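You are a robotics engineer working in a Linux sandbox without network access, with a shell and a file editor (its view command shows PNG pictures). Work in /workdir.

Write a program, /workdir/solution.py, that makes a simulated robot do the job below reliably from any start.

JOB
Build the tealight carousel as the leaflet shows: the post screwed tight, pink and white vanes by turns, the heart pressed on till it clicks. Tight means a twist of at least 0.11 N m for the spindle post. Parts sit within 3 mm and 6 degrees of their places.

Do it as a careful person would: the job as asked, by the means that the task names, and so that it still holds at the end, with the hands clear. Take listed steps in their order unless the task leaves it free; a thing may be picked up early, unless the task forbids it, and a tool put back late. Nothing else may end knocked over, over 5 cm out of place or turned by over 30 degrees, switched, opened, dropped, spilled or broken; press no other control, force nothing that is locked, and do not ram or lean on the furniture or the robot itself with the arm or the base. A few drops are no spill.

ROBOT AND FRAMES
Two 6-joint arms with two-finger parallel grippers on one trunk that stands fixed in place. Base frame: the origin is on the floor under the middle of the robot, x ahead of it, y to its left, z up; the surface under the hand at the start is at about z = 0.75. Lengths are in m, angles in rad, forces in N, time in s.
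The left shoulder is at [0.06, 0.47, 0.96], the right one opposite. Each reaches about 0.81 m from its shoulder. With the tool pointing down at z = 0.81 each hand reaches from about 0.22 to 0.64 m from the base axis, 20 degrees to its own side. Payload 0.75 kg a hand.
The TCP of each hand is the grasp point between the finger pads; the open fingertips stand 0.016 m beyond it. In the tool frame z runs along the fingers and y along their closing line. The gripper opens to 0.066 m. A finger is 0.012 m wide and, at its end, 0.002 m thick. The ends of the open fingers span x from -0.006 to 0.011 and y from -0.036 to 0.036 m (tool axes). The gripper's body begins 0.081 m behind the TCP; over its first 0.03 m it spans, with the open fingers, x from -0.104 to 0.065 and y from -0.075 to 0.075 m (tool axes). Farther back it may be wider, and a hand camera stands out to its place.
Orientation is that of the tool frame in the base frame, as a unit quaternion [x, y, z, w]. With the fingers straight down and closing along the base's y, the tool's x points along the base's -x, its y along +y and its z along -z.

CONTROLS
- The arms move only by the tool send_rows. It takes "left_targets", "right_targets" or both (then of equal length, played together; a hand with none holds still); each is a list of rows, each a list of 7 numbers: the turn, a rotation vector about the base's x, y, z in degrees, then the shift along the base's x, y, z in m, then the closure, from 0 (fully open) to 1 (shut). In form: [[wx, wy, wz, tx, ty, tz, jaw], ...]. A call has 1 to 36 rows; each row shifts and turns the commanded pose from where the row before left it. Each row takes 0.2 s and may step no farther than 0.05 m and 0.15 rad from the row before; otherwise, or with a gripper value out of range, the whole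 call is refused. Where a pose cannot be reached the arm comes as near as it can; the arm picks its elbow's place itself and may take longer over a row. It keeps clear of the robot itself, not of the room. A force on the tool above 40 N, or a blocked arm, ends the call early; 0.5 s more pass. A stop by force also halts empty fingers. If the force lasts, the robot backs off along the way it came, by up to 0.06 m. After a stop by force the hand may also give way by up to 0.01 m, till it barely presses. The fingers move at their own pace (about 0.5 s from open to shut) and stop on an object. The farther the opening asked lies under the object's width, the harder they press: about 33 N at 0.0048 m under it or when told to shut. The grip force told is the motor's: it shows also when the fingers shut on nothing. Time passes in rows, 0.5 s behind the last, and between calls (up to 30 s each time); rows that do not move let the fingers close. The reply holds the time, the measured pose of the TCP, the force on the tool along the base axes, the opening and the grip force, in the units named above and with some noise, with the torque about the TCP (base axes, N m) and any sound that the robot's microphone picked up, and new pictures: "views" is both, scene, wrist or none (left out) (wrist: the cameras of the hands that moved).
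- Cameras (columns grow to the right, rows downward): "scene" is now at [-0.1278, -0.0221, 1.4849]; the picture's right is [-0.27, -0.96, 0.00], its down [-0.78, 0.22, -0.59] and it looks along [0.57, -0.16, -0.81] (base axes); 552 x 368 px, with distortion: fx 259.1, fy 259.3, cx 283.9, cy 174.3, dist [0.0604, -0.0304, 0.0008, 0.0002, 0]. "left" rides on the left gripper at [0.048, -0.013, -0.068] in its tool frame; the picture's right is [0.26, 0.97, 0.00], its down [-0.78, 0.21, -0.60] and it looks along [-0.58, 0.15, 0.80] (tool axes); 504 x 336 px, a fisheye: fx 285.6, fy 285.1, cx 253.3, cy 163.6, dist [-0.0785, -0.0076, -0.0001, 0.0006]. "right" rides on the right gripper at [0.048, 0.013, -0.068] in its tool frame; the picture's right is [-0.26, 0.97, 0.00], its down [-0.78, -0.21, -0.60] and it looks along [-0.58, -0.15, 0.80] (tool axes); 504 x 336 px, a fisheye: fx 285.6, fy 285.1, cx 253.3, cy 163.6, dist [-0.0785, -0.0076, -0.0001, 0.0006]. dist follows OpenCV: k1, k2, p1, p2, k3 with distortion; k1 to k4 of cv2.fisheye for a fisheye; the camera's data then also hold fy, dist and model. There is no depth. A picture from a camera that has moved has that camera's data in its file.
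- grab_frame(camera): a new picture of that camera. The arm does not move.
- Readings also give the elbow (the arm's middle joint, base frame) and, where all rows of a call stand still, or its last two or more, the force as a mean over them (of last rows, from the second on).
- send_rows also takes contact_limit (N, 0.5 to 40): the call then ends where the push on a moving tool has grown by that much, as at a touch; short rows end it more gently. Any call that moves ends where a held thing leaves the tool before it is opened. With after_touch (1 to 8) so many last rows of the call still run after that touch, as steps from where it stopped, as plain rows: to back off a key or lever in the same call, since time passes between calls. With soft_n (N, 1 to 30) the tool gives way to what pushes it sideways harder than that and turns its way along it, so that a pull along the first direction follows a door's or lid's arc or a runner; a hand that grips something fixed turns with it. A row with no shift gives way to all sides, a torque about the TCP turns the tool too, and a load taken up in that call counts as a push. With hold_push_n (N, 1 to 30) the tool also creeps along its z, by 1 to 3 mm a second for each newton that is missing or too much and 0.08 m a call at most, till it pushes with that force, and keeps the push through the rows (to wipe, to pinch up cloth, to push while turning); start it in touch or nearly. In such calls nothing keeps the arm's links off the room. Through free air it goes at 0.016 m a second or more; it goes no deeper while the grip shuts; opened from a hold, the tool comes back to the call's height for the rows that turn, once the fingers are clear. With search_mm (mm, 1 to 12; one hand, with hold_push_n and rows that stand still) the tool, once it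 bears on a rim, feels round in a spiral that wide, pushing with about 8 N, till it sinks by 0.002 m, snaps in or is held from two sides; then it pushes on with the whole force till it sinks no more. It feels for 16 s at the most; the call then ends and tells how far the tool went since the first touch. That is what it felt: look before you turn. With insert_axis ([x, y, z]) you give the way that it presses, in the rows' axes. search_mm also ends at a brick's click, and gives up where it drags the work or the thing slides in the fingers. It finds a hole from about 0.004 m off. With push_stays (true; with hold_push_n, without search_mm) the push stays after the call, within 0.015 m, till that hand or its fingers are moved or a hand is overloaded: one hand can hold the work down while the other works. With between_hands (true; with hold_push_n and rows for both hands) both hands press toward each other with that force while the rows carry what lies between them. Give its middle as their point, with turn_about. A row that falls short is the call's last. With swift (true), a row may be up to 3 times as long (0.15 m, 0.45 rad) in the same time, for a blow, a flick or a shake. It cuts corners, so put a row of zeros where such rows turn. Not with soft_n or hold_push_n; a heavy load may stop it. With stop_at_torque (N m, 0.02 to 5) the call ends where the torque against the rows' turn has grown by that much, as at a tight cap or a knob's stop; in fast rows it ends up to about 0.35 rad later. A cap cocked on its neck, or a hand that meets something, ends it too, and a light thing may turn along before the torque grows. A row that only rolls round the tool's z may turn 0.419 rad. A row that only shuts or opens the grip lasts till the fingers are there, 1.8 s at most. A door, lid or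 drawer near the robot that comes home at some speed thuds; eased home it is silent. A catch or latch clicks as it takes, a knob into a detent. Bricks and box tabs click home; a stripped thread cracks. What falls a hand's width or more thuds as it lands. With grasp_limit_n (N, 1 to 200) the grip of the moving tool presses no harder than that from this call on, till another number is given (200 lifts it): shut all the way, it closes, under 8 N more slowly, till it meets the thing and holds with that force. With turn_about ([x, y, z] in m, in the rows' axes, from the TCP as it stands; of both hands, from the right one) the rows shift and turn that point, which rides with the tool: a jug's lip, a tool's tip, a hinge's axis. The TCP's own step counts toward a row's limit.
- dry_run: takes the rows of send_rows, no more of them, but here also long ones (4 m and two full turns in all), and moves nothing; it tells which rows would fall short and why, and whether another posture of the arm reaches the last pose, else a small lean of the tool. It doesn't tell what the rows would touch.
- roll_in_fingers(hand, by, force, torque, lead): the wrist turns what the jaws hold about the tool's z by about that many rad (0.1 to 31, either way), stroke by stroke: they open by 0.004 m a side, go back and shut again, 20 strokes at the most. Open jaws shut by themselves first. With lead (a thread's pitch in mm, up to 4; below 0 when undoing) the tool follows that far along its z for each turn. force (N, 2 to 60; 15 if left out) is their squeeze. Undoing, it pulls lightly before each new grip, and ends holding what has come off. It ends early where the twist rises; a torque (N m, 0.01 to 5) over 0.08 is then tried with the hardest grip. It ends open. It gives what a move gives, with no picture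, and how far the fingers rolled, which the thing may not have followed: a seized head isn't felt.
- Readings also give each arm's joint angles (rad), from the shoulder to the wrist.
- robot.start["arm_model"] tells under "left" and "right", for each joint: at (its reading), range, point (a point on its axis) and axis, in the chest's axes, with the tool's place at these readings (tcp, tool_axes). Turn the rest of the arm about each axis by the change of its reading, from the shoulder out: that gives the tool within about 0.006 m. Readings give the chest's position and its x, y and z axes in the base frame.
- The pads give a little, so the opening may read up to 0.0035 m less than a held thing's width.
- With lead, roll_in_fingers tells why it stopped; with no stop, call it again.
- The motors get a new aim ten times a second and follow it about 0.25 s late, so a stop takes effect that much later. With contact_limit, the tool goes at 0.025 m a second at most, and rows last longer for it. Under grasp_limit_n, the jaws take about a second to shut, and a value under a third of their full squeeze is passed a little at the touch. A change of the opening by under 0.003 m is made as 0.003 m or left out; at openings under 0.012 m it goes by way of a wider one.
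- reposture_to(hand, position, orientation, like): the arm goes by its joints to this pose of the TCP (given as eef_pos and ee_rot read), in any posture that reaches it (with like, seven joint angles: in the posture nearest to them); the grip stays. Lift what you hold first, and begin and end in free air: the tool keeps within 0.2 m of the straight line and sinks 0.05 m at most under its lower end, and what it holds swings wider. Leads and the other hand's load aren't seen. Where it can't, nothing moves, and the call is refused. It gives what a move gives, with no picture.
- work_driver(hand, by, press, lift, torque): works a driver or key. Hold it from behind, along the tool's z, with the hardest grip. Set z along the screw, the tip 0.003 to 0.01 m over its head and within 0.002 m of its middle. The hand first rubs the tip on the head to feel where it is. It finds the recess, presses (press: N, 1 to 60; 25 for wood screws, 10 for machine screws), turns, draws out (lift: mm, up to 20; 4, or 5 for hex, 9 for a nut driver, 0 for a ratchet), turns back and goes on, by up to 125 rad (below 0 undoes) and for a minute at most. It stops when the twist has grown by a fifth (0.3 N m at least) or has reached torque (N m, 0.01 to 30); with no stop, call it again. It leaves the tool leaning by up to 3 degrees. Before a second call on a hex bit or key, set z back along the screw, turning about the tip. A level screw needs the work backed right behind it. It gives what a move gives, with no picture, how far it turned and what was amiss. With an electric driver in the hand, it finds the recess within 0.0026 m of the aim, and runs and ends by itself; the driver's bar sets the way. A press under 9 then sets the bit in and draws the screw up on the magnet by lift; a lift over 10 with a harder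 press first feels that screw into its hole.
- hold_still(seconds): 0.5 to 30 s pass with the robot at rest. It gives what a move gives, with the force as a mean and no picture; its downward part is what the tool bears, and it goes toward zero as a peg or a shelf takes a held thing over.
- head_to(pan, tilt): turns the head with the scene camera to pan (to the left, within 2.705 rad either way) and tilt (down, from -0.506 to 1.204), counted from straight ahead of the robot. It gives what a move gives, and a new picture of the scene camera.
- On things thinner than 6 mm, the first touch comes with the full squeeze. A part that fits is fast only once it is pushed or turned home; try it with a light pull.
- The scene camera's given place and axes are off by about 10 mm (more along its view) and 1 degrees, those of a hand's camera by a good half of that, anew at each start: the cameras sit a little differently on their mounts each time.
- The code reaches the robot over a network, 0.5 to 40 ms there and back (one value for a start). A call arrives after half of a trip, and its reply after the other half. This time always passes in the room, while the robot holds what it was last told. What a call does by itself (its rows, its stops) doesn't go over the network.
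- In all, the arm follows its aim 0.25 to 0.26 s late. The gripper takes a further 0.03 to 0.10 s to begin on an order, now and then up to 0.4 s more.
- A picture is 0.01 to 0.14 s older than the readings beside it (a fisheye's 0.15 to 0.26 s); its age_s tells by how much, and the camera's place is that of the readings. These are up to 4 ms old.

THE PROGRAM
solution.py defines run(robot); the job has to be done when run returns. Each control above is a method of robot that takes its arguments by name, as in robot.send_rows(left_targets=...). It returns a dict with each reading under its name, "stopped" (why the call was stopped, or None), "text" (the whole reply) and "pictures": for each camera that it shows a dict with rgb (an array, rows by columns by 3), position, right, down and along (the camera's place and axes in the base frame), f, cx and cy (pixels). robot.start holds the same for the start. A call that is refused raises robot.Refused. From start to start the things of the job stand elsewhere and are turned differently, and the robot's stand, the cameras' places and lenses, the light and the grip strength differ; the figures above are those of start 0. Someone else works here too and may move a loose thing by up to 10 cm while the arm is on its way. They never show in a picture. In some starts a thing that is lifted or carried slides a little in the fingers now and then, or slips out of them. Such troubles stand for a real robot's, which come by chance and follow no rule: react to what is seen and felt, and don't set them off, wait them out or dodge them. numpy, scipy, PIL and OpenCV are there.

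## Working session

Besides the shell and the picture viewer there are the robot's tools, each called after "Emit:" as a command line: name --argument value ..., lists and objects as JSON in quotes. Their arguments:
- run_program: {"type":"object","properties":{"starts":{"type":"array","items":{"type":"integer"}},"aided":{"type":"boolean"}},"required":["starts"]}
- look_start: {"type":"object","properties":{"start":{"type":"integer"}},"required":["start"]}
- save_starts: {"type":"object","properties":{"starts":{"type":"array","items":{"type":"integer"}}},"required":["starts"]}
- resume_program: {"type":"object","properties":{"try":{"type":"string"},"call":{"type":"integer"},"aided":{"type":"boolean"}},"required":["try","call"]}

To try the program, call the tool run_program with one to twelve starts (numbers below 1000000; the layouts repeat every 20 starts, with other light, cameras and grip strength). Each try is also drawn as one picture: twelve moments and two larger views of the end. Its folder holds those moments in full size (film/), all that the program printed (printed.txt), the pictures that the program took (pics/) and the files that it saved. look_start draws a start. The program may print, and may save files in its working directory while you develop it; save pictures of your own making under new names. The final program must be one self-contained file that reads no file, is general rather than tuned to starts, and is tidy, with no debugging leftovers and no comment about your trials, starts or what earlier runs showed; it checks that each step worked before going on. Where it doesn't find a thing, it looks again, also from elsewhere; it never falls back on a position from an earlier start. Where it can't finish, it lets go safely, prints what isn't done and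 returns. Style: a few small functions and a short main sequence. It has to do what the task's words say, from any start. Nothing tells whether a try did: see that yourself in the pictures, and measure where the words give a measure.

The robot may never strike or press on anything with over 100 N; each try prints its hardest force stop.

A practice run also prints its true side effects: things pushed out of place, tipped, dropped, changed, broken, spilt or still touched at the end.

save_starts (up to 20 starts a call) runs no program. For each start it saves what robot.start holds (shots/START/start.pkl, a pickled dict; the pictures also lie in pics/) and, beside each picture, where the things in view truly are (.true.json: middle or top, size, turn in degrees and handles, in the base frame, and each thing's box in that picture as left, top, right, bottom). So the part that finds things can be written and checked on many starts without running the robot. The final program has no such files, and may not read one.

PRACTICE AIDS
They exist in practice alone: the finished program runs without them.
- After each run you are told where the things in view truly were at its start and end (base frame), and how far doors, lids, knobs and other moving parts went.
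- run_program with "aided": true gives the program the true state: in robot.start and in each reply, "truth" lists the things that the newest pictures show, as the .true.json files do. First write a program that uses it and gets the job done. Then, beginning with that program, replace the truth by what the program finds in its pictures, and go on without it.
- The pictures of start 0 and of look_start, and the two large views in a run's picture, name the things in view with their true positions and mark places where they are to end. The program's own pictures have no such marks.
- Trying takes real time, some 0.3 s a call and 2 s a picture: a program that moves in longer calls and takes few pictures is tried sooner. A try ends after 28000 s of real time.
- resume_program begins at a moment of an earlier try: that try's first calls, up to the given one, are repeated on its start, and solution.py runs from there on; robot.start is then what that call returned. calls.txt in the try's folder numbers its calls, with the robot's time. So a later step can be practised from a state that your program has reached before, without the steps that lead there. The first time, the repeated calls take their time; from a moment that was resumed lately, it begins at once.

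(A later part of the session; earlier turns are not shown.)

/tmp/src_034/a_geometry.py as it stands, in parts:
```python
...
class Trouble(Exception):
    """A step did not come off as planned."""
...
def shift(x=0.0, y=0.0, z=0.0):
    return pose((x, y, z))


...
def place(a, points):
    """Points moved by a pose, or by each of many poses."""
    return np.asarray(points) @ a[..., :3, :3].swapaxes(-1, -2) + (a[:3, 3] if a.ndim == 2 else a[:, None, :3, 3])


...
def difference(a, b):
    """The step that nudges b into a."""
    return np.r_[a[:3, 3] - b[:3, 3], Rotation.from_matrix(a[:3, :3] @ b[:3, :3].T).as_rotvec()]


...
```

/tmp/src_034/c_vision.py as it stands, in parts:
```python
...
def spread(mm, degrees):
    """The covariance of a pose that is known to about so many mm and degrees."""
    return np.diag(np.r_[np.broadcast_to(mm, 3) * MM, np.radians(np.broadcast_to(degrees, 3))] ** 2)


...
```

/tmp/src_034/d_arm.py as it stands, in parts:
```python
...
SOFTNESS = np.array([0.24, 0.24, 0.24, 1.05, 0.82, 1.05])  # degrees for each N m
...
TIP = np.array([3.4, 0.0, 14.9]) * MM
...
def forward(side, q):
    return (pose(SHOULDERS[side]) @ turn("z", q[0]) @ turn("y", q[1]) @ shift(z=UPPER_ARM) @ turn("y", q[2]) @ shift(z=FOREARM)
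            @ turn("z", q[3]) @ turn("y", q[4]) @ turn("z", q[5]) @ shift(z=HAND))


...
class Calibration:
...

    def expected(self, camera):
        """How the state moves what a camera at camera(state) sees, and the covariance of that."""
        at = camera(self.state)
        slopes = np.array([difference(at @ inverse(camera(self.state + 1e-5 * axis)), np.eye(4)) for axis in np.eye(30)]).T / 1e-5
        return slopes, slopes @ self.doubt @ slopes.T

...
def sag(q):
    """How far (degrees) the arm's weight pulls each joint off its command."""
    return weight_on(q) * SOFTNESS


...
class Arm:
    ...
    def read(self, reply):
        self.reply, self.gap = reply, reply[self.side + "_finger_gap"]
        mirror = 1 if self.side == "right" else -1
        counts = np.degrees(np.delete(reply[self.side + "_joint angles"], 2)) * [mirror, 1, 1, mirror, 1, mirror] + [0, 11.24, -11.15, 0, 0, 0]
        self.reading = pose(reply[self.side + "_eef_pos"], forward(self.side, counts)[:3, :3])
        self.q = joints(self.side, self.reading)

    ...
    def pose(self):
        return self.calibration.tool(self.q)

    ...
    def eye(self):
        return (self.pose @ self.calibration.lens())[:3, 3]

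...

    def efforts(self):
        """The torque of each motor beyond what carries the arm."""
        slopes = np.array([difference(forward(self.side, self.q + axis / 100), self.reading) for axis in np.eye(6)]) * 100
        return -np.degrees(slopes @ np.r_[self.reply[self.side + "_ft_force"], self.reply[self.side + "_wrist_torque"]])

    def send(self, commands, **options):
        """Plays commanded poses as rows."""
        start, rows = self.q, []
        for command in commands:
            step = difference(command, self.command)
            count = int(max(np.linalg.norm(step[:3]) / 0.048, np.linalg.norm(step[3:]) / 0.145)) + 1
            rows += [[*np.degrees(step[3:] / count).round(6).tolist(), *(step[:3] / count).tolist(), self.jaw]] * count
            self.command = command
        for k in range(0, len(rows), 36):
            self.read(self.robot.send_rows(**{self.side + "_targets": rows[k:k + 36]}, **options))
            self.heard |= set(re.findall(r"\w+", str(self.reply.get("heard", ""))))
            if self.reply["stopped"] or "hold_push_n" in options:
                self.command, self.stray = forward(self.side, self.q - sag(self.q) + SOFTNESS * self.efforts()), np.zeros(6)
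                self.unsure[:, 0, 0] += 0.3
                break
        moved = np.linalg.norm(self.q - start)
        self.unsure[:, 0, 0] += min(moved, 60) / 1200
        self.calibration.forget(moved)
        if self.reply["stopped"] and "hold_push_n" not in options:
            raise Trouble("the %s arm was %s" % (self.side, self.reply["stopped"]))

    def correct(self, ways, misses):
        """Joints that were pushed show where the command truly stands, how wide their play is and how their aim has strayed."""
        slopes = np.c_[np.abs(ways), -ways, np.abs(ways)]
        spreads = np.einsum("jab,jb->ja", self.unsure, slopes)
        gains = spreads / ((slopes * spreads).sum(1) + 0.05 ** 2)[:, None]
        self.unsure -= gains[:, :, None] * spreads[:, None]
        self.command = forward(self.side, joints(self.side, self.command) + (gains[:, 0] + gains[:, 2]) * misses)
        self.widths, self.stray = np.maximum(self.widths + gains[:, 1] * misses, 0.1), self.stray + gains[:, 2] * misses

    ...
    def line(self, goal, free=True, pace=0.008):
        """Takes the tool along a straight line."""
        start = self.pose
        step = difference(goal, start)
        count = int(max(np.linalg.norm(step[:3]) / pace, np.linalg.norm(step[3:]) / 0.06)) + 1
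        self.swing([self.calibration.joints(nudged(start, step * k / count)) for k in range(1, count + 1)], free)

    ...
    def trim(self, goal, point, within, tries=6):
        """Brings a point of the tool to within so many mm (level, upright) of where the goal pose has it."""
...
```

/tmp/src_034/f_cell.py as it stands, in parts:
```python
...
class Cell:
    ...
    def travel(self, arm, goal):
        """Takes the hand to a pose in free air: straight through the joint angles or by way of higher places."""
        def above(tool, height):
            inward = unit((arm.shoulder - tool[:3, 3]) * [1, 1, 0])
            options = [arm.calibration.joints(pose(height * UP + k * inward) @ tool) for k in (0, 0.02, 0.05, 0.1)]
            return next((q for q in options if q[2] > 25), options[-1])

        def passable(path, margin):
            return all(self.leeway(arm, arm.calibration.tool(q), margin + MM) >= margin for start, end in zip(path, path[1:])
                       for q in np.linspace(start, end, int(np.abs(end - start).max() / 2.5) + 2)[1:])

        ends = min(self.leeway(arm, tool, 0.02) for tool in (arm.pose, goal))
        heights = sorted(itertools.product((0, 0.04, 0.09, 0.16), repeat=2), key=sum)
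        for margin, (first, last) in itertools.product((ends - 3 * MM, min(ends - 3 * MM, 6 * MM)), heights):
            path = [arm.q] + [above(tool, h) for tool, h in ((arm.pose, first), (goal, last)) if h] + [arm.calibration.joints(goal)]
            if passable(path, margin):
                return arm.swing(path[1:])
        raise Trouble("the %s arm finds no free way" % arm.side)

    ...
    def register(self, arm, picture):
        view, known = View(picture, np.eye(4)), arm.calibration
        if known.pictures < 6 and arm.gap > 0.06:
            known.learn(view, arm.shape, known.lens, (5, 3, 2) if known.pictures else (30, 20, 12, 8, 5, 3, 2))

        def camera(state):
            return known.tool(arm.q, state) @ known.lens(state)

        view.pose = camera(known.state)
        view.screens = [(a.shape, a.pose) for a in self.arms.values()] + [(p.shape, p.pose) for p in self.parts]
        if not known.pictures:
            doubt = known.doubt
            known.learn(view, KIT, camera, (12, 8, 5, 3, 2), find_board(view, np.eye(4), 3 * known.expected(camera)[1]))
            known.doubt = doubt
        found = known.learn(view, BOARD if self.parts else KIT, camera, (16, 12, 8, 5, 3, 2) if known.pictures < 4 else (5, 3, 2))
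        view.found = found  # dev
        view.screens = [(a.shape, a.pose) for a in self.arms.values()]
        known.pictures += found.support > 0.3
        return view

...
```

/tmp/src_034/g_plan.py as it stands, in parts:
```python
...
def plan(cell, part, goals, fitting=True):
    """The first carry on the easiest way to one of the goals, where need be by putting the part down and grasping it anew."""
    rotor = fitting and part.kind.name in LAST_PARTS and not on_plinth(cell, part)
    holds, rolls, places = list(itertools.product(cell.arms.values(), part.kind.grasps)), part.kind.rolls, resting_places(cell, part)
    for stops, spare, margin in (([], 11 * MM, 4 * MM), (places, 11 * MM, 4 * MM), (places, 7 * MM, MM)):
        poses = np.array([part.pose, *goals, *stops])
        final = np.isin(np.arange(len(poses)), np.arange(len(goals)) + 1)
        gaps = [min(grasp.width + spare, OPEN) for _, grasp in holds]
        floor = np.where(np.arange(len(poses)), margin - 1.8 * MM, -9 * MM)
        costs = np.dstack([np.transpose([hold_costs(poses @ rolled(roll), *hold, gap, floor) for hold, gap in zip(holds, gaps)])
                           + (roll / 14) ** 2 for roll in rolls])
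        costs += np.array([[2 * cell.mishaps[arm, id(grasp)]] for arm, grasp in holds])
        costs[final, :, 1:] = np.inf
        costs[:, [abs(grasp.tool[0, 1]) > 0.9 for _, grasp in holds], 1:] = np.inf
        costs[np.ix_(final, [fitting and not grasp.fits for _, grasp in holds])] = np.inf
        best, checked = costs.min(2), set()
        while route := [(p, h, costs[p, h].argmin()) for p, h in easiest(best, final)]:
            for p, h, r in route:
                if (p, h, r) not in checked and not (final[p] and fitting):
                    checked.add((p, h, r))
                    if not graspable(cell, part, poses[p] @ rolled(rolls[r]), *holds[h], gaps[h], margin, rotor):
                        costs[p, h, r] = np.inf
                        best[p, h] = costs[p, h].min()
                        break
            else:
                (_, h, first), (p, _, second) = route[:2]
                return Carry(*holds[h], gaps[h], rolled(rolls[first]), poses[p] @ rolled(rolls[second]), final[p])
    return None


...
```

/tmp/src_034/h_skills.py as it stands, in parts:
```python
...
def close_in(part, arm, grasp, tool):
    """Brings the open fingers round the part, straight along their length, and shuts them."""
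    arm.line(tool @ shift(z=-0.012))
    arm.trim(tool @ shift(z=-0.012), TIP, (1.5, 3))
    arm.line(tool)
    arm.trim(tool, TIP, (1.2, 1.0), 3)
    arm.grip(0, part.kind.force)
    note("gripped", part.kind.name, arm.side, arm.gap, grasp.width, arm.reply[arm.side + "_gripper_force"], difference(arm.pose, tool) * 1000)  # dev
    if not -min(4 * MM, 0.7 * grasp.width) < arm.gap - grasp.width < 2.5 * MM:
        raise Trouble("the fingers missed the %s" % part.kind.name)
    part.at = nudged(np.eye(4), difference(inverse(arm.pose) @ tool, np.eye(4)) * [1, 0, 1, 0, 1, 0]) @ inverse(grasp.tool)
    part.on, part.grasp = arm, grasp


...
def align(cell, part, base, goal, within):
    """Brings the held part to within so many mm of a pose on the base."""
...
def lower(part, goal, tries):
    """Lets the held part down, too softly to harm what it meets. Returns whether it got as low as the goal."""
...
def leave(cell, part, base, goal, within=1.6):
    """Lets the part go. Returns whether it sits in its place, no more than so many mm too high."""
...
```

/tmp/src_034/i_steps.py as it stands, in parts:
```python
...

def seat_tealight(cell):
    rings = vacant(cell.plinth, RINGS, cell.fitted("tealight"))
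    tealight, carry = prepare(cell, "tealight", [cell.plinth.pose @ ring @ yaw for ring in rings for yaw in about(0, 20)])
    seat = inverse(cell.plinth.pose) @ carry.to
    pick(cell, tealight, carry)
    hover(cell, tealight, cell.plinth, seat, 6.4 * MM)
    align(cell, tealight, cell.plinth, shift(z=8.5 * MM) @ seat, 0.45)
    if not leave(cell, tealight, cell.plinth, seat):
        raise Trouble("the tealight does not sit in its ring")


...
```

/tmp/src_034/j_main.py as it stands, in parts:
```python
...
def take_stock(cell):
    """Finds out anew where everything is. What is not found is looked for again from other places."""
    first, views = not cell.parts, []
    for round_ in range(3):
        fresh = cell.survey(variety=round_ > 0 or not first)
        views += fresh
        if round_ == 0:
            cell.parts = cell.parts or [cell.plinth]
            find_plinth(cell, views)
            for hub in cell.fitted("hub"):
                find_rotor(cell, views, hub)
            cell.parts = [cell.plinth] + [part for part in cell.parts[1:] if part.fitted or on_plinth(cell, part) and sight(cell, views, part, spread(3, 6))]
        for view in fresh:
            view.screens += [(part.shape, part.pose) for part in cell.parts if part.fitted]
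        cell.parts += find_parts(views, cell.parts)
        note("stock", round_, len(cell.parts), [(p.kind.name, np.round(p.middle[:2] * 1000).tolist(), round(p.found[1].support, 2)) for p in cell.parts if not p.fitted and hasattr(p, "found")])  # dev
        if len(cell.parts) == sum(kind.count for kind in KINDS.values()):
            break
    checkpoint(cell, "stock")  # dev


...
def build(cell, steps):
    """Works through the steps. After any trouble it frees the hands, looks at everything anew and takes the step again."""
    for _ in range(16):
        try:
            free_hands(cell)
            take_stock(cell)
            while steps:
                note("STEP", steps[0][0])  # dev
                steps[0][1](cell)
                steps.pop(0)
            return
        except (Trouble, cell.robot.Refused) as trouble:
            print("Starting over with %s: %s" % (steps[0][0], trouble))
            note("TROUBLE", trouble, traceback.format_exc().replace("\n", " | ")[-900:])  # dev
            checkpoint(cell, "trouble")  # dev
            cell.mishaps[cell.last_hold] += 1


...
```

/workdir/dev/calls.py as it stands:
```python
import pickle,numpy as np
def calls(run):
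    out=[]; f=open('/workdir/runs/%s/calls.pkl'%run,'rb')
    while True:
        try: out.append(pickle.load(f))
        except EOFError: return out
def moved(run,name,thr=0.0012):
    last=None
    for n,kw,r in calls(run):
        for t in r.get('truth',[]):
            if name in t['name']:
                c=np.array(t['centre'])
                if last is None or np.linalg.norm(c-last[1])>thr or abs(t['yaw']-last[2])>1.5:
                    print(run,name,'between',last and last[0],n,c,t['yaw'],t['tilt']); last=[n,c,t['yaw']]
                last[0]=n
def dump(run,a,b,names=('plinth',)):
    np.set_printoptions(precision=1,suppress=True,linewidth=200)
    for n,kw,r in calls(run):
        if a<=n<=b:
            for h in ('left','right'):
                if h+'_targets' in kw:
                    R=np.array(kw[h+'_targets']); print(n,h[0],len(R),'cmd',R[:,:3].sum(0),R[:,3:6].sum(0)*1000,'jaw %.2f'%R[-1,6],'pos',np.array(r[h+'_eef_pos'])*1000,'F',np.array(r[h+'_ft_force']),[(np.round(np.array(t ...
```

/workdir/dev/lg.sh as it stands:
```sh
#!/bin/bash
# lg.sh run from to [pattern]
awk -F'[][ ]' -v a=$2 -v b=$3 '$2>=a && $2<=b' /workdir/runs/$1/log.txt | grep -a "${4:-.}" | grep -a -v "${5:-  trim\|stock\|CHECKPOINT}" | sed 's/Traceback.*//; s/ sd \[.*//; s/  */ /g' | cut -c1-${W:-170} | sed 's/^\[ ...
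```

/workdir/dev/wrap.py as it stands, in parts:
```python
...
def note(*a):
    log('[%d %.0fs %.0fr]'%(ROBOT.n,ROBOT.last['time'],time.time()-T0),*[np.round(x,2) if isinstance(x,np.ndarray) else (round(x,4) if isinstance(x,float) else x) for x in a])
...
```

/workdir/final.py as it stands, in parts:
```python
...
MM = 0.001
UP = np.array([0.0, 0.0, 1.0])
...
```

```bash
cd /workdir && python - <<'E'
import re
def sub(f,a,b):
    s=open(f).read(); assert s.count(a)==1,(f,a,s.count(a)); open(f,'w').write(s.replace(a,b))
f='src/d_arm.py'
sub(f,'''    def efforts(self):
        """The torque of each motor beyond what carries the arm."""
        slopes = np.array([difference(forward(self.side, self.q + axis / 100), self.reading) for axis in np.eye(6)]) * 100
        return -np.degrees(slopes @ np.r_[self.reply[self.side + "_ft_force"], self.reply[self.side + "_wrist_torque"]])

''','')
sub(f,'''                self.command, self.stray = forward(self.side, self.q - sag(self.q) + SOFTNESS * self.efforts()), np.zeros(6)
                self.unsure[:, 0, 0] += 0.3
                break
''','''                self.resume()
                break
''')
sub(f,'''    def correct(self, ways, misses):''','''    def resume(self):
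        """Takes over the command from the robot: a stop leaves it at rest, a push leaves it about a centimetre lower."""
        rest = forward(self.side, self.q - sag(self.q))
        self.command = rest if self.reply["stopped"] else pose(rest[:3, 3] - 0.011 * UP, self.command[:3, :3])
        self.stray = np.zeros(6)
        self.unsure[:, 0, 0] += 0.3

    def correct(self, ways, misses):''')
sub(f,'''    def expected(self, camera):''','''    def loosen(self):
        """Allows for the board having been pushed a little."""
        self.doubt[:6, :6] += spread((3, 3, 0), (0, 0, 0.5))
        self.pictures = min(self.pictures, 2)

    def expected(self, camera):''')
f='src/f_cell.py'
sub(f,'(0, 0.04, 0.09, 0.16), repeat=2','(0, 0.04, 0.09, 0.16, 0.24), repeat=2')
sub(f,'''        view.found = found  # dev
''','''        view.found = found  # dev
        note("       reg", arm.side, "%.2f" % found.support, found.count, difference(found.pose, np.eye(4))[:3] * 1000)  # dev
''')
f='src/g_plan.py'
sub(f,'''        costs[final, :, 1:] = np.inf
''','''        costs[final | (poses[:, 2, 2] > 0.97), :, 1:] = np.inf
''')
f='src/h_skills.py'
sub(f,'''    arm.trim(tool, TIP, (1.2, 1.0), 3)
''','''    arm.trim(tool, TIP, (1.2, 1.0), 3)
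    if np.linalg.norm(place(tool, TIP) - place(arm.pose, TIP)) > 4 * MM:
        raise Trouble("the fingers do not get round the %s" % part.kind.name)
''')
f='src/i_steps.py'
sub(f,'''    align(cell, tealight, cell.plinth, shift(z=8.5 * MM) @ seat, 0.45)
    if not leave(cell, tealight, cell.plinth, seat):
        raise Trouble("the tealight does not sit in its ring")
''','''    for _ in range(4):
        align(cell, tealight, cell.plinth, shift(z=8.5 * MM) @ seat, 0.45)
        if leave(cell, tealight, cell.plinth, seat):
            return
        close_in(tealight, carry.arm, carry.grasp, tealight.pose @ carry.grasp.tool)
        carry.arm.line(shift(z=0.012) @ carry.arm.pose, free=False)
    raise Trouble("the tealight does not sit in its ring")
''')
sub(f,'''def seat_tealight(cell):
''','''def seat_tealight(cell):
    """Lets a tealight go just over a ring. One that catches on the ring is taken up and aimed again."""
''')
f='src/j_main.py'
sub(f,'''    first, views = not cell.parts, []
''','''    first, views = not cell.parts, []
    for arm in cell.arms.values():
        arm.calibration.loosen()
''')
sub(f,'for _ in range(16):','for _ in range(20):')
E
python dev/build.py; (echo "SHORT=()"; cat dev/driver.py) > solution.py
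```

```text
undefined []
unused []
1602 lines; longest 157
```

Emit:
run_program --starts '[54,55,56,57,58,59,60,61,62,63,64,65]' --aided true

```text
start 54: the program ran to its end; ended at 2116 s after 984 calls; force stops 0; side effects: none; picture: runs/035_start54/film.png
truly, at the start (base frame, m): pink tealight middle [0.35, 0.12, 0.77], turned -90.0 degrees; pink tealight middle [0.29, 0.08, 0.767], turned -172.0 degrees; pink tealight middle [0.292, -0.074, 0.768], turned 50.0 degrees; pink tealight middle [0.381, -0.145, 0.77], turned 83.0 degrees; rotor hub middle [0.636, -0.33, 0.768], turned -70.0 degrees; pink vane middle [0.48, -0.13, 0.77], turned 1.0 degrees; white vane middle [0.515, 0.138, 0.77], turned 73.0 degrees; pink vane middle [0.456, 0.217, 0.78], turned 0.0 degrees; white vane middle [0.507, -0.248, 0.766], turned -24.0 degrees; pink vane middle [0.477, -0.337, 0.766], turned 93.0 degrees; white vane middle [0.553, 0.296, 0.77], turned -23.0 degrees; spindle post middle [0.58, 0.135, 0.828], turned -90.0 degrees; heart finial middle [0.624, -0.156, 0.767], turned -35.0 degrees; carousel kit board middle [0.47, -0.015, 0.764], turned -90.0 degrees; carousel plinth middle [0.49, -0.015, 0.775], turned -90.0 degrees
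truly, at the end (base frame, m): pink tealight middle [0.527, -0.052, 0.786], turned -156.0 degrees; pink tealight middle [0.45, -0.05, 0.786], turned 100.0 degrees; pink tealight middle [0.452, 0.025, 0.786], turned 103.0 degrees; pink tealight middle [0.528, 0.024, 0.786], turned 4.0 degrees; rotor hub middle [0.489, -0.013, 0.887], turned -91.0 degrees; pink vane middle [0.44, 0.016, 0.895], turned 149.0 degrees; white vane middle [0.439, -0.042, 0.895], turned -151.0 degrees; pink vane middle [0.539, 0.014, 0.897], turned 29.0 degrees; white vane middle [0.538, -0.043, 0.897], turned -31.0 degrees; pink vane middle [0.488, -0.07, 0.896], turned -91.0 degrees; white vane middle [0.49, 0.044, 0.896], turned 89.0 degrees; spindle post middle [0.489, -0.013, 0.849], turned -108.0 degrees; heart finial middle [0.489, -0.013, 0.923], turned 90.0 degrees
Starting over with a white vane in the hub: the white vane or the hub is not where it should be
The carousel is built.

start 55: the program ran to its end; ended at 2516 s after 1255 calls; force stops 0; side effects: none; picture: runs/035_start55/film.png
truly, at the start (base frame, m): pink tealight middle [0.4, 0.17, 0.77], turned -90.0 degrees; pink tealight middle [0.381, 0.068, 0.77], turned 126.0 degrees; pink tealight middle [0.398, -0.04, 0.77], turned 174.0 degrees; pink tealight middle [0.336, -0.086, 0.766], turned -18.0 degrees; rotor hub middle [0.63, -0.115, 0.768], turned -90.0 degrees; pink vane middle [0.506, -0.135, 0.78], turned 0.0 degrees; white vane middle [0.506, 0.205, 0.78], turned 0.0 degrees; pink vane middle [0.506, 0.267, 0.78], turned 0.0 degrees; white vane middle [0.506, -0.197, 0.78], turned 0.0 degrees; pink vane middle [0.551, -0.272, 0.77], turned 55.0 degrees; white vane middle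 [0.591, 0.345, 0.77], turned -119.0 degrees; spindle post middle [0.63, 0.185, 0.828], turned -90.0 degrees; heart finial middle [0.396, -0.149, 0.767], turned -60.0 degrees; carousel kit board middle [0.52, 0.035, 0.764], turned -90.0 degrees; carousel plinth middle [0.54, 0.035, 0.775], turned -90.0 degrees
truly, at the end (base frame, m): pink tealight middle [0.501, -0.002, 0.786], turned -55.0 degrees; pink tealight middle [0.502, 0.074, 0.786], turned 135.0 degrees; pink tealight middle [0.578, 0.073, 0.786], turned -138.0 degrees; pink tealight middle [0.578, -0.002, 0.786], turned 56.0 degrees; rotor hub middle [0.54, 0.036, 0.887], turned -42.0 degrees; pink vane middle [0.551, 0.092, 0.896], turned 78.0 degrees; white vane middle [0.594, 0.053, 0.897], turned 18.0 degrees; pink vane middle [0.485, 0.018, 0.895], turned -162.0 degrees; white vane middle [0.497, 0.074, 0.895], turned 138.0 degrees; pink vane middle [0.582, -0.003, 0.897], turned -42.0 degrees; white vane middle [0.528, -0.02, 0.896], turned -102.0 degrees; spindle post middle [0.54, 0.036, 0.849], turned -107.0 degrees; heart finial middle [0.54, 0.036, 0.923], turned 88.0 degrees
Starting over with a pink vane in the hub: the pink vane has shifted too far in the fingers
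The carousel is built.

start 56: the program ran to its end; ended at 2134 s after 1000 calls; force stops 0; side effects: none; picture: runs/035_start56/film.png
truly, at the start (base frame, m): pink tealight middle [0.323, 0.235, 0.77], turned -117.0 degrees; pink tealight middle [0.32, 0.162, 0.77], turned -49.0 degrees; pink tealight middle [0.324, 0.012, 0.77], turned 56.0 degrees; pink tealight middle [0.291, -0.066, 0.768], turned -62.0 degrees; rotor hub middle [0.62, -0.245, 0.768], turned -134.0 degrees; pink vane middle [0.456, -0.085, 0.78], turned 0.0 degrees; white vane middle [0.456, 0.255, 0.78], turned 0.0 degrees; pink vane middle [0.456, 0.317, 0.78], turned 0.0 degrees; white vane middle [0.456, -0.147, 0.78], turned 0.0 degrees; pink vane middle [0.363, -0.18, 0.77], turned 87.0 degrees; white vane middle [0.539, 0.391, 0.77], turned 108.0 degrees; spindle post middle [0.58, 0.235, 0.828], turned -90.0 degrees; heart finial middle [0.603, 0.121, 0.767], turned 30.0 degrees; carousel plinth middle [0.49, 0.085, 0.775], turned -90.0 degrees; carousel kit board middle [0.47, 0.085, 0.764], turned -90.0 degrees
truly, at the end (base frame, m): pink tealight middle [0.453, 0.047, 0.786], turned -70.0 degrees; pink tealight middle [0.453, 0.122, 0.786], turned -44.0 degrees; pink tealight middle [0.529, 0.122, 0.786], turned 84.0 degrees; pink tealight middle [0.529, 0.047, 0.786], turned 10.0 degrees; rotor hub middle [0.491, 0.085, 0.887], turned -103.0 degrees; pink vane middle [0.503, 0.141, 0.896], turned 77.0 degrees; white vane middle [0.545, 0.102, 0.897], turned 17.0 degrees; pink vane middle [0.436, 0.068, 0.895], turned -163.0 degrees; white vane middle [0.449, 0.124, 0.895], turned 137.0 degrees; pink vane middle [0.533, 0.046, 0.897],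 turned -43.0 degrees; white vane middle [0.478, 0.029, 0.896], turned -103.0 degrees; spindle post middle [0.491, 0.085, 0.849], turned -44.0 degrees; heart finial middle [0.491, 0.085, 0.923], turned 87.0 degrees
The carousel is built.

start 57: the program ran to its end; ended at 2112 s after 967 calls; force stops 0; side effects: none; picture: runs/035_start57/film.png
truly, at the start (base frame, m): pink tealight middle [0.359, 0.185, 0.77], turned 73.0 degrees; pink tealight middle [0.35, 0.13, 0.77], turned -90.0 degrees; pink tealight middle [0.302, 0.029, 0.77], turned 5.0 degrees; pink tealight middle [0.293, -0.032, 0.768], turned 71.0 degrees; rotor hub middle [0.572, -0.094, 0.768], turned -87.0 degrees; pink vane middle [0.456, -0.085, 0.78], turned 0.0 degrees; white vane middle [0.456, 0.242, 0.775], turned 142.0 degrees; pink vane middle [0.5, 0.317, 0.77], turned 175.0 degrees; white vane middle [0.427, -0.141, 0.776], turned 175.0 degrees; pink vane middle [0.456, -0.209, 0.78], turned 0.0 degrees; white vane middle [0.437, 0.456, 0.761], turned 98.0 degrees; spindle post middle [0.58, 0.235, 0.828], turned -90.0 degrees; heart finial middle [0.613, 0.113, 0.767], turned 114.0 degrees; carousel plinth middle [0.49, 0.085, 0.775], turned -90.0 degrees; carousel kit board middle [0.47, 0.085, 0.764], turned -90.0 degrees
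truly, at the end (base frame, m): pink tealight middle [0.531, 0.122, 0.786], turned 105.0 degrees; pink tealight middle [0.455, 0.123, 0.786], turned -78.0 degrees; pink tealight middle [0.453, 0.047, 0.786], turned 17.0 degrees; pink tealight middle [0.529, 0.046, 0.786], turned 155.0 degrees; rotor hub middle [0.492, 0.084, 0.887], turned 56.0 degrees; pink vane middle [0.435, 0.089, 0.895], turned 176.0 degrees; white vane middle [0.467, 0.136, 0.895], turned 116.0 degrees; pink vane middle [0.517, 0.033, 0.897], turned -64.0 degrees; white vane middle [0.46, 0.037, 0.896], turned -124.0 degrees; pink vane middle [0.523, 0.132, 0.896], turned 56.0 degrees; white vane middle [0.549, 0.081, 0.897], turned -4.0 degrees; spindle post middle [0.492, 0.084, 0.849], turned -110.0 degrees; heart finial middle [0.492, 0.084, 0.923], turned 88.0 degrees
Starting over with a tealight in its ring: the fingers missed the tealight
The carousel is built.

start 58: the program ran to its end; ended at 1845 s after 874 calls; force stops 0; side effects: none; picture: runs/035_start58/film.png
truly, at the start (base frame, m): pink tealight middle [0.289, 0.137, 0.767], turned 178.0 degrees; pink tealight middle [0.347, 0.048, 0.77], turned -91.0 degrees; pink tealight middle [0.366, -0.097, 0.77], turned -129.0 degrees; pink tealight middle [0.287, -0.17, 0.767], turned -12.0 degrees; rotor hub middle [0.329, -0.267, 0.768], turned -5.0 degrees; pink vane middle [0.456, -0.185, 0.78], turned 0.0 degrees; white vane middle [0.483, 0.13, 0.77], turned -159.0 degrees; pink vane middle [0.456, 0.217, 0.78], turned 0.0 degrees; white vane middle [0.456, -0.247, 0.78], turned 0.0 degrees; pink vane middle [0.528, -0.351, 0.766], turned -95.0 degrees; white vane middle [0.433, 0.359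, 0.761], turned -40.0 degrees; spindle post middle [0.58, 0.135, 0.828], turned -90.0 degrees; heart finial middle [0.516, -0.126, 0.767], turned 148.0 degrees; carousel kit board middle [0.47, -0.015, 0.764], turned -90.0 degrees; carousel plinth middle [0.49, -0.015, 0.775], turned -90.0 degrees
truly, at the end (base frame, m): pink tealight middle [0.458, 0.022, 0.786], turned 140.0 degrees; pink tealight middle [0.532, 0.018, 0.786], turned -40.0 degrees; pink tealight middle [0.453, -0.054, 0.786], turned -142.0 degrees; pink tealight middle [0.528, -0.058, 0.786], turned -132.0 degrees; rotor hub middle [0.493, -0.018, 0.887], turned -139.0 degrees; pink vane middle [0.439, 0.001, 0.895], turned 161.0 degrees; white vane middle [0.482, 0.038, 0.896], turned 101.0 degrees; pink vane middle [0.503, -0.074, 0.896], turned -79.0 degrees; white vane middle [0.45, -0.056, 0.895], turned -139.0 degrees; pink vane middle [0.536, 0.019, 0.897], turned 41.0 degrees; white vane middle [0.546, -0.037, 0.897], turned -19.0 degrees; spindle post middle [0.493, -0.018, 0.849], turned -113.0 degrees; heart finial middle [0.493, -0.018, 0.923], turned 93.0 degrees
The carousel is built.

start 59: the program ran to its end; ended at 2787 s after 1391 calls; force stops 0; side effects: none; picture: runs/035_start59/film.png
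truly, at the start (base frame, m): pink tealight middle [0.287, 0.187, 0.767], turned -88.0 degrees; pink tealight middle [0.339, 0.092, 0.77], turned -67.0 degrees; pink tealight middle [0.35, -0.01, 0.77], turned -90.0 degrees; pink tealight middle [0.288, -0.027, 0.767], turned -4.0 degrees; rotor hub middle [0.58, -0.115, 0.768], turned -90.0 degrees; pink vane middle [0.444, -0.115, 0.77], turned -26.0 degrees; white vane middle [0.514, 0.189, 0.77], turned -25.0 degrees; pink vane middle [0.456, 0.267, 0.78], turned 0.0 degrees; white vane middle [0.456, -0.197, 0.78], turned 0.0 degrees; pink vane middle [0.395, -0.288, 0.765], turned -98.0 degrees; white vane middle [0.41, 0.368, 0.771], turned -167.0 degrees; spindle post middle [0.58, 0.185, 0.828], turned -90.0 degrees; heart finial middle [0.316, -0.144, 0.767], turned 18.0 degrees; carousel kit board middle [0.47, 0.035, 0.764], turned -90.0 degrees; carousel plinth middle [0.49, 0.035, 0.775], turned -90.0 degrees
truly, at the end (base frame, m): pink tealight middle [0.527, -0.003, 0.786], turned 30.0 degrees; pink tealight middle [0.452, -0.002, 0.786], turned -84.0 degrees; pink tealight middle [0.452, 0.073, 0.786], turned -67.0 degrees; pink tealight middle [0.527, 0.073, 0.786], turned 88.0 degrees; rotor hub middle [0.489, 0.035, 0.887], turned -167.0 degrees; pink vane middle [0.528, -0.007, 0.896], turned -47.0 degrees; white vane middle [0.45, 0.077, 0.896], turned 133.0 degrees; pink vane middle [0.506, 0.09, 0.897], turned 73.0 degrees; white vane middle [0.545, 0.048, 0.897], turned 13.0 degrees; pink vane middle [0.434, 0.022, 0.895], turned -167.0 degrees; white vane middle [0.473, -0.02, 0.895], turned -107.0 degrees; spindle post middle [0.49, 0.035, 0.849], turned -116.0 degrees; heart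 finial middle [0.49, 0.035, 0.923], turned 89.0 degrees
Starting over with a tealight in its ring: the fingers do not get round the tealight
Starting over with a tealight in its ring: the fingers do not get round the tealight
Starting over with a tealight in its ring: the fingers do not get round the tealight
Starting over with the hub on the spindle: the fingers do not get round the hub
Starting over with a pink vane in the hub: the fingers do not get round the pink vane
Starting over with a pink vane in the hub: the fingers do not get round the pink vane
The carousel is built.

start 60: the program ran to its end; ended at 2114 s after 988 calls; force stops 0; side effects: none; picture: runs/035_start60/film.png
truly, at the start (base frame, m): pink tealight middle [0.386, 0.081, 0.77], turned -117.0 degrees; pink tealight middle [0.346, -0.031, 0.77], turned -105.0 degrees; pink tealight middle [0.318, -0.108, 0.77], turned -34.0 degrees; pink tealight middle [0.305, -0.192, 0.77], turned 0.0 degrees; rotor hub middle [0.543, -0.379, 0.768], turned -10.0 degrees; pink vane middle [0.459, -0.179, 0.77], turned -10.0 degrees; white vane middle [0.552, 0.16, 0.77], turned 55.0 degrees; pink vane middle [0.456, 0.167, 0.78], turned 0.0 degrees; white vane middle [0.515, -0.29, 0.77], turned 7.0 degrees; pink vane middle [0.449, -0.438, 0.766], turned -162.0 degrees; white vane middle [0.501, 0.248, 0.77], turned 149.0 degrees; spindle post middle [0.58, 0.085, 0.828], turned -90.0 degrees; heart finial middle [0.378, -0.389, 0.767], turned -99.0 degrees; carousel kit board middle [0.47, -0.065, 0.764], turned -90.0 degrees; carousel plinth middle [0.49, -0.065, 0.775], turned -90.0 degrees
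truly, at the end (base frame, m): pink tealight middle [0.528, -0.026, 0.786], turned -137.0 degrees; pink tealight middle [0.453, -0.102, 0.786], turned -116.0 degrees; pink tealight middle [0.453, -0.026, 0.786], turned -3.0 degrees; pink tealight middle [0.529, -0.102, 0.786], turned 37.0 degrees; rotor hub middle [0.49, -0.064, 0.887], turned 95.0 degrees; pink vane middle [0.537, -0.031, 0.897], turned 35.0 degrees; white vane middle [0.486, -0.007, 0.896], turned 95.0 degrees; pink vane middle [0.495, -0.121, 0.896], turned -85.0 degrees; white vane middle [0.444, -0.097, 0.895], turned -145.0 degrees; pink vane middle [0.438, -0.04, 0.895], turned 155.0 degrees; white vane middle [0.542, -0.088, 0.897], turned -25.0 degrees; spindle post middle [0.491, -0.064, 0.849], turned -109.0 degrees; heart finial middle [0.491, -0.064, 0.923], turned 86.0 degrees
The carousel is built.

start 61: the program ran to its end; ended at 2415 s after 1198 calls; force stops 0; side effects: none; picture: runs/035_start61/film.png
truly, at the start (base frame, m): pink tealight middle [0.353, 0.184, 0.77], turned -138.0 degrees; pink tealight middle [0.387, 0.061, 0.77], turned -32.0 degrees; pink tealight middle [0.375, -0.016, 0.77], turned 121.0 degrees; pink tealight middle [0.335, -0.115, 0.766], turned -76.0 degrees; rotor hub middle [0.394, -0.226, 0.768], turned -92.0 degrees; pink vane middle [0.54, -0.14, 0.77], turned 167.0 degrees; white vane middle [0.508, 0.171, 0.77], turned -157.0 degrees; pink vane middle [0.539, 0.346, 0.77], turned 68.0 degrees; white vane middle [0.506, -0.197, 0.78], turned 0.0 degrees; pink vane middle [0.528, -0.288, 0.766], turned -132.0 degrees; white vane middle [0.431, 0.377, 0.77], turned -156.0 degrees; spindle post middle [0.63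, 0.185, 0.828], turned -90.0 degrees; heart finial middle [0.665, -0.281, 0.767], turned 36.0 degrees; carousel kit board middle [0.52, 0.035, 0.764], turned -90.0 degrees; carousel plinth middle [0.54, 0.035, 0.775], turned -90.0 degrees
truly, at the end (base frame, m): pink tealight middle [0.578, 0.074, 0.786], turned -41.0 degrees; pink tealight middle [0.502, -0.001, 0.786], turned -59.0 degrees; pink tealight middle [0.502, 0.074, 0.786], turned 163.0 degrees; pink tealight middle [0.578, -0.002, 0.786], turned 164.0 degrees; rotor hub middle [0.54, 0.036, 0.887], turned -104.0 degrees; pink vane middle [0.485, 0.02, 0.895], turned -164.0 degrees; white vane middle [0.595, 0.051, 0.897], turned 16.0 degrees; pink vane middle [0.581, -0.004, 0.896], turned -44.0 degrees; white vane middle [0.526, -0.02, 0.895], turned -104.0 degrees; pink vane middle [0.554, 0.091, 0.897], turned 76.0 degrees; white vane middle [0.499, 0.075, 0.896], turned 136.0 degrees; spindle post middle [0.54, 0.036, 0.849], turned -108.0 degrees; heart finial middle [0.54, 0.036, 0.923], turned 86.0 degrees
Starting over with a tealight in its ring: the tealight does not sit in its ring
Starting over with a tealight in its ring: the tealight has not stayed where it was put
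The carousel is built.

start 62: the program ran to its end; ended at 2160 s after 1026 calls; force stops 0; side effects: none; picture: runs/035_start62/film.png
truly, at the start (base frame, m): pink tealight middle [0.386, 0.167, 0.77], turned 127.0 degrees; pink tealight middle [0.321, 0.097, 0.77], turned 47.0 degrees; pink tealight middle [0.308, -0.006, 0.77], turned -117.0 degrees; pink tealight middle [0.334, -0.153, 0.77], turned 81.0 degrees; rotor hub middle [0.646, -0.256, 0.767], turned 55.0 degrees; pink vane middle [0.448, -0.106, 0.77], turned 151.0 degrees; white vane middle [0.478, 0.155, 0.77], turned 169.0 degrees; pink vane middle [0.417, 0.296, 0.769], turned -169.0 degrees; white vane middle [0.456, -0.197, 0.78], turned 0.0 degrees; pink vane middle [0.524, -0.292, 0.77], turned -119.0 degrees; white vane middle [0.554, 0.342, 0.77], turned -139.0 degrees; spindle post middle [0.58, 0.185, 0.828], turned -90.0 degrees; heart finial middle [0.328, -0.07, 0.767], turned -169.0 degrees; carousel kit board middle [0.47, 0.035, 0.764], turned -90.0 degrees; carousel plinth middle [0.49, 0.035, 0.775], turned -90.0 degrees
truly, at the end (base frame, m): pink tealight middle [0.522, 0.074, 0.786], turned -158.0 degrees; pink tealight middle [0.528, -0.001, 0.786], turned 49.0 degrees; pink tealight middle [0.447, 0.068, 0.786], turned -77.0 degrees; pink tealight middle [0.453, -0.007, 0.786], turned 106.0 degrees; rotor hub middle [0.487, 0.033, 0.887], turned 130.0 degrees; pink vane middle [0.507, 0.087, 0.897], turned 70.0 degrees; white vane middle [0.451, 0.077, 0.896], turned 130.0 degrees; pink vane middle [0.431, 0.023, 0.895], turned -170.0 degrees; white vane middle [0.468, -0.021, 0.895], turned -110.0 degrees; pink vane middle [0.524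, -0.011, 0.896], turned -50.0 degrees; white vane middle [0.544, 0.043, 0.897], turned 10.0 degrees; spindle post middle [0.488, 0.033, 0.849], turned -143.0 degrees; heart finial middle [0.488, 0.033, 0.923], turned 92.0 degrees
Starting over with a pink vane in the hub: the pink vane has shifted too far in the fingers
Starting over with a pink vane in the hub: the pink vane or the hub is not where it should be
The carousel is built.

start 63: the program ran to its end; ended at 2015 s after 940 calls; force stops 0; side effects: none; picture: runs/035_start63/film.png
truly, at the start (base frame, m): pink tealight middle [0.357, 0.12, 0.77], turned 18.0 degrees; pink tealight middle [0.402, 0.058, 0.77], turned 22.0 degrees; pink tealight middle [0.341, -0.093, 0.768], turned 79.0 degrees; pink tealight middle [0.351, -0.152, 0.77], turned -108.0 degrees; rotor hub middle [0.605, -0.346, 0.768], turned -105.0 degrees; pink vane middle [0.573, -0.143, 0.77], turned -33.0 degrees; white vane middle [0.552, 0.143, 0.77], turned -26.0 degrees; pink vane middle [0.513, 0.235, 0.77], turned -36.0 degrees; white vane middle [0.506, -0.247, 0.78], turned 0.0 degrees; pink vane middle [0.488, -0.367, 0.77], turned -168.0 degrees; white vane middle [0.603, 0.29, 0.77], turned -94.0 degrees; spindle post middle [0.63, 0.135, 0.828], turned -90.0 degrees; heart finial middle [0.428, -0.183, 0.767], turned 176.0 degrees; carousel kit board middle [0.52, -0.015, 0.764], turned -90.0 degrees; carousel plinth middle [0.54, -0.015, 0.775], turned -90.0 degrees
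truly, at the end (base frame, m): pink tealight middle [0.503, 0.024, 0.786], turned 16.0 degrees; pink tealight middle [0.503, -0.052, 0.786], turned 5.0 degrees; pink tealight middle [0.579, 0.024, 0.786], turned 174.0 degrees; pink tealight middle [0.579, -0.052, 0.786], turned 163.0 degrees; rotor hub middle [0.541, -0.014, 0.887], turned -142.0 degrees; pink vane middle [0.488, 0.007, 0.895], turned 158.0 degrees; white vane middle [0.594, -0.036, 0.897], turned -22.0 degrees; pink vane middle [0.586, 0.021, 0.897], turned 38.0 degrees; white vane middle [0.496, -0.049, 0.895], turned -142.0 degrees; pink vane middle [0.549, -0.071, 0.896], turned -82.0 degrees; white vane middle [0.533, 0.042, 0.896], turned 98.0 degrees; spindle post middle [0.541, -0.014, 0.849], turned -101.0 degrees; heart finial middle [0.541, -0.014, 0.923], turned 92.0 degrees
Starting over with the heart pressed on: the heart is not where it should be
The carousel is built.

start 64: the program ran to its end; ended at 1872 s after 823 calls; force stops 0; side effects: none; picture: runs/035_start64/film.png
truly, at the start (base frame, m): pink tealight middle [0.334, 0.235, 0.77], turned -172.0 degrees; pink tealight middle [0.333, 0.152, 0.77], turned -169.0 degrees; pink tealight middle [0.309, 0.037, 0.77], turned 23.0 degrees; pink tealight middle [0.313, -0.032, 0.77], turned -48.0 degrees; rotor hub middle [0.557, -0.218, 0.768], turned -90.0 degrees; pink vane middle [0.493, -0.063, 0.77], turned 37.0 degrees; white vane middle [0.511, 0.235, 0.77], turned -158.0 degrees; pink vane middle [0.459, 0.323, 0.775], turned 164.0 degrees; white vane middle [0.456, -0.147, 0.78], turned 0.0 degrees; pink vane middle [0.375, -0.248, 0.766], turned 55.0 degrees; white vane middle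 [0.574, 0.337, 0.77], turned -75.0 degrees; spindle post middle [0.58, 0.235, 0.828], turned -90.0 degrees; heart finial middle [0.353, -0.128, 0.767], turned -156.0 degrees; carousel plinth middle [0.49, 0.085, 0.775], turned -90.0 degrees; carousel kit board middle [0.47, 0.085, 0.764], turned -90.0 degrees; carousel leaflet middle [0.76, 0.144, 0.883], turned -90.0 degrees
truly, at the end (base frame, m): pink tealight middle [0.526, 0.047, 0.786], turned -119.0 degrees; pink tealight middle [0.45, 0.048, 0.786], turned -167.0 degrees; pink tealight middle [0.45, 0.124, 0.786], turned 53.0 degrees; pink tealight middle [0.527, 0.123, 0.786], turned 1.0 degrees; rotor hub middle [0.488, 0.085, 0.887], turned -164.0 degrees; pink vane middle [0.433, 0.069, 0.895], turned -164.0 degrees; white vane middle [0.543, 0.101, 0.897], turned 16.0 degrees; pink vane middle [0.501, 0.14, 0.896], turned 76.0 degrees; white vane middle [0.447, 0.125, 0.895], turned 136.0 degrees; pink vane middle [0.529, 0.045, 0.897], turned -44.0 degrees; white vane middle [0.475, 0.029, 0.896], turned -104.0 degrees; spindle post middle [0.488, 0.085, 0.849], turned -105.0 degrees; heart finial middle [0.488, 0.085, 0.923], turned 89.0 degrees
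The carousel is built.

start 65: the program ran to its end; ended at 2047 s after 961 calls; force stops 0; side effects: none; picture: runs/035_start65/film.png
truly, at the start (base frame, m): pink tealight middle [0.339, 0.154, 0.77], turned 87.0 degrees; pink tealight middle [0.35, 0.08, 0.77], turned -90.0 degrees; pink tealight middle [0.317, 0.015, 0.77], turned -30.0 degrees; pink tealight middle [0.309, -0.126, 0.77], turned -156.0 degrees; rotor hub middle [0.57, -0.294, 0.768], turned -153.0 degrees; pink vane middle [0.537, -0.124, 0.77], turned -5.0 degrees; white vane middle [0.437, 0.179, 0.77], turned 8.0 degrees; pink vane middle [0.456, 0.267, 0.78], turned 0.0 degrees; white vane middle [0.456, -0.197, 0.78], turned 0.0 degrees; pink vane middle [0.375, -0.263, 0.77], turned -112.0 degrees; white vane middle [0.558, 0.322, 0.77], turned -165.0 degrees; spindle post middle [0.58, 0.185, 0.828], turned -90.0 degrees; heart finial middle [0.467, -0.107, 0.767], turned -94.0 degrees; carousel plinth middle [0.49, 0.035, 0.775], turned -90.0 degrees; carousel kit board middle [0.47, 0.035, 0.764], turned -90.0 degrees
truly, at the end (base frame, m): pink tealight middle [0.452, 0.073, 0.786], turned 81.0 degrees; pink tealight middle [0.452, -0.002, 0.786], turned -120.0 degrees; pink tealight middle [0.528, 0.072, 0.786], turned -15.0 degrees; pink tealight middle [0.528, -0.004, 0.786], turned -115.0 degrees; rotor hub middle [0.49, 0.034, 0.887], turned 11.0 degrees; pink vane middle [0.434, 0.023, 0.895], turned -169.0 degrees; white vane middle [0.452, 0.077, 0.896], turned 131.0 degrees; pink vane middle [0.508, 0.088, 0.897], turned 71.0 degrees; white vane middle [0.546, 0.046, 0.897], turned 12.0 degrees; pink vane middle [0.528, -0.009,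 0.896], turned -48.0 degrees; white vane middle [0.472, -0.02, 0.895], turned -108.0 degrees; spindle post middle [0.49, 0.035, 0.849], turned -102.0 degrees; heart finial middle [0.49, 0.035, 0.923], turned 89.0 degrees
The carousel is built.
```

```bash
cd /workdir && cp -r src /tmp/src_035; for r in 56 62; do echo == $r; W=170 dev/lg.sh 035_start$r 0 3000 "stroke\|SCREWED" | tail -9 | sed 's/\[(\[0.[0-9]*, [-0-9.]*, 0.775\]/[(plinth/'; python - <<E
exec(open('dev/calls.py').read())
last=None
for n,kw,r in calls('035_start$r'):
    for t in r.get('truth',[]):
        if 'post' in t['name'] and n>250:
            v=(t['yaw'],t['centre'][2])
            if v!=last and t['centre'][2]<0.8505: print(n,v,end='; ')
            last=v
print()
E
done
```

```text
== 56
418 stroke 7 9.2 [ 0.35 0.24 22.83] 0.0245 [([0.49, 0.085, 0.849], -32.0, 0)] [(plinth, -90.0, 0)]
424 stroke 7 8.3 [ 0.44 0.54 21.68] 0.0245 [([0.49, 0.085, 0.849], -33.0, 0)] [(plinth, -90.0, 0)]
428 stroke 7 4.5 [ 0.44 0.54 21.68] 0.0245 [([0.491, 0.085, 0.849], -34.0, 0)] [(plinth, -90.0, 0)]
432 stroke 7 9.6 [ 0.44 0.54 21.68] 0.0245 [([0.491, 0.085, 0.849], -34.0, 0)] [(plinth, -90.0, 0)]
436 stroke 7 9.0 [ 0.44 0.54 21.68] 0.0241 [([0.491, 0.085, 0.849], -35.0, 0)] [(plinth, -90.0, 0)]
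444 stroke 7 9.0 [ 0.44 0.45 21.57] 0.0241 [([0.491, 0.085, 0.849], -35.0, 0)] [(plinth, -90.0, 0)]
449 stroke 19 19.5 [ 0.44 0.45 21.57] 0.0241 [([0.491, 0.085, 0.849], -36.0, 0)] [(plinth, -90.0, 0)]
453 stroke 19 19.4 [ 0.44 0.45 21.57] 0.0241 [([0.491, 0.085, 0.849], -44.0, 0)] [(plinth, -90.0, 0)]
456 SCREWED [([0.491, 0.085, 0.849], -44.0, 0)] [(plinth, -90.0, 0)]
251 (-46.0, 0.828); 397 (-69.0, 0.85); 398 (-70.0, 0.85); 405 (179.0, 0.85); 408 (178.0, 0.85); 409 (61.0, 0.85); 414 (60.0, 0.85); 415 (-33.0, 0.849); 416 (-32.0, 0.849); 419 (-33.0, 0.849); 425 (-34.0, 0.849); 433 (-35.0, 0.849); 445 (-36.0, 0.849); 450 (-44.0, 0.849); 
== 62
321 stroke 7 8.1 [ 0.28 0. 23.1 ] 0.0244 [([0.491, 0.035, 0.849], -141.0, 0)] [(plinth, -90.0, 0)]
327 stroke 7 8.0 [ 0.49 0.28 21.79] 0.0245 [([0.491, 0.035, 0.849], -141.0, 0)] [(plinth, -90.0, 0)]
331 stroke 7 8.4 [ 0.49 0.28 21.79] 0.0245 [([0.491, 0.034, 0.849], -142.0, 0)] [(plinth, -90.0, 0)]
335 stroke 7 8.3 [ 0.49 0.28 21.79] 0.0245 [([0.491, 0.035, 0.849], -143.0, 0)] [(plinth, -90.0, 0)]
339 stroke 7 8.2 [ 0.49 0.28 21.79] 0.0244 [([0.491, 0.035, 0.849], -144.0, 0)] [(plinth, -90.0, 0)]
346 stroke 7 7.7 [ 0.59 0.45 21.47] 0.0244 [([0.491, 0.034, 0.849], -145.0, 0)] [(plinth, -91.0, 0)]
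350 stroke 19 19.4 [ 0.59 0.45 21.47] 0.0239 [([0.491, 0.035, 0.849], -146.0, 0)] [(plinth, -91.0, 0)]
355 stroke 19 19.3 [ 0.59 0.45 21.47] 0.0239 [([0.491, 0.035, 0.849], -148.0, 0)] [(plinth, -91.0, 0)]
358 SCREWED [([0.491, 0.035, 0.849], -148.0, 0)] [(plinth, -91.0, 0)]
304 (175.0, 0.85); 310 (57.0, 0.85); 314 (-65.0, 0.849); 318 (-141.0, 0.849); 322 (-142.0, 0.849); 323 (-141.0, 0.849); 328 (-142.0, 0.849); 332 (-143.0, 0.849); 336 (-144.0, 0.849); 340 (-145.0, 0.849); 347 (-146.0, 0.849); 351 (-148.0, 0.849); 446 (-147.0, 0.849); 454 (-142.0, 0.849); 652 (-142.0, 0.85); 655 (-143.0, 0.849); 
```

```bash
cd /workdir && cat > dev/t46.py <<'E'
exec(open('/workdir/dev/calls.py').read())
import sys,re
np.set_printoptions(precision=2,suppress=True,linewidth=220)
for run in sys.argv[1:]:
    C={n:(kw,r) for n,kw,r in calls(run)}
    L=open('/workdir/runs/%s/log.txt'%run).read()
    out=[]
    for m in re.finditer(r'\[(\d+) .*  stroke (\d+) (\S+)',L):
        n=int(m[1])+1; kw,r=C[n]; h='left' if 'left_targets' in kw else 'right'
        post=[t for t in r['truth'] if 'post' in t['name']]
        F=np.array(r[h+'_ft_force']); T=np.array(r[h+'_wrist_torque']); p=np.array(r[h+'_eef_pos'])
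        out.append((int(m[2]),float(m[3]),T[2]))
    o=np.array(out); k=len(o)
    print(run[-2:],h[0],'free %.2f+-%.2f'%(o[:k-9,2].mean(),o[:k-9,2].std()),'stalled',o[-6:-2,2],'tight',o[-2:,2],'grip',o[-2:,1])
E
python dev/t46.py 034_start{48,49,50,51,52,53} 035_start{54,55,56,57,58,59,60,61,62,63,64,65}
```

```text
48 r free 0.14+-0.04 stalled [0.16 0.21 0.11 0.12] tight [0.27 0.31] grip [18.7 19.2]
49 l free 0.15+-0.03 stalled [0.25 0.21 0.23 0.2 ] tight [0.14 0.16] grip [17.8 17.3]
50 l free 0.14+-0.02 stalled [0.11 0.13 0.11 0.17] tight [0.17 0.18] grip [17.4 17.1]
51 r free 0.16+-0.02 stalled [0.16 0.19 0.19 0.14] tight [0.24 0.27] grip [17.4 17.9]
52 r free 0.15+-0.02 stalled [0.12 0.18 0.12 0.18] tight [0.17 0.23] grip [17.4 16.1]
53 r free 0.12+-0.04 stalled [0.15 0.15 0.13 0.14] tight [0.29 0.34] grip [19.1 19.6]
54 r free 0.13+-0.03 stalled [0.25 0.19 0.2  0.18] tight [0.35 0.27] grip [17.5 16.6]
55 l free 0.13+-0.03 stalled [0.14 0.11 0.11 0.15] tight [0.26 0.26] grip [17.6 17.3]
56 l free 0.17+-0.04 stalled [0.2  0.22 0.17 0.18] tight [0.36 0.36] grip [19.5 19.4]
57 l free 0.15+-0.03 stalled [0.19 0.19 0.21 0.26] tight [0.27 0.26] grip [16.5 16.9]
58 r free 0.11+-0.04 stalled [0.13 0.12 0.06 0.12] tight [0.22 0.22] grip [17.2 17. ]
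59 l free 0.16+-0.03 stalled [0.16 0.2  0.16 0.16] tight [0.27 0.31] grip [19.2 19.4]
60 r free 0.15+-0.02 stalled [0.14 0.14 0.15 0.15] tight [0.26 0.25] grip [17.1 18.8]
61 l free 0.15+-0.03 stalled [0.19 0.19 0.17 0.15] tight [0.24 0.3 ] grip [17.6 17.2]
62 l free 0.12+-0.02 stalled [0.13 0.03 0.19 0.2 ] tight [0.23 0.24] grip [19.4 19.3]
63 r free 0.11+-0.03 stalled [0.13 0.13 0.16 0.1 ] tight [0.21 0.19] grip [19.2 19.8]
64 l free 0.16+-0.02 stalled [0.14 0.12 0.17 0.18] tight [0.23 0.23] grip [17.6 19. ]
65 l free 0.13+-0.03 stalled [0.19 0.21 0.15 0.21] tight [0.19 0.14] grip [15.3 17.5]
```

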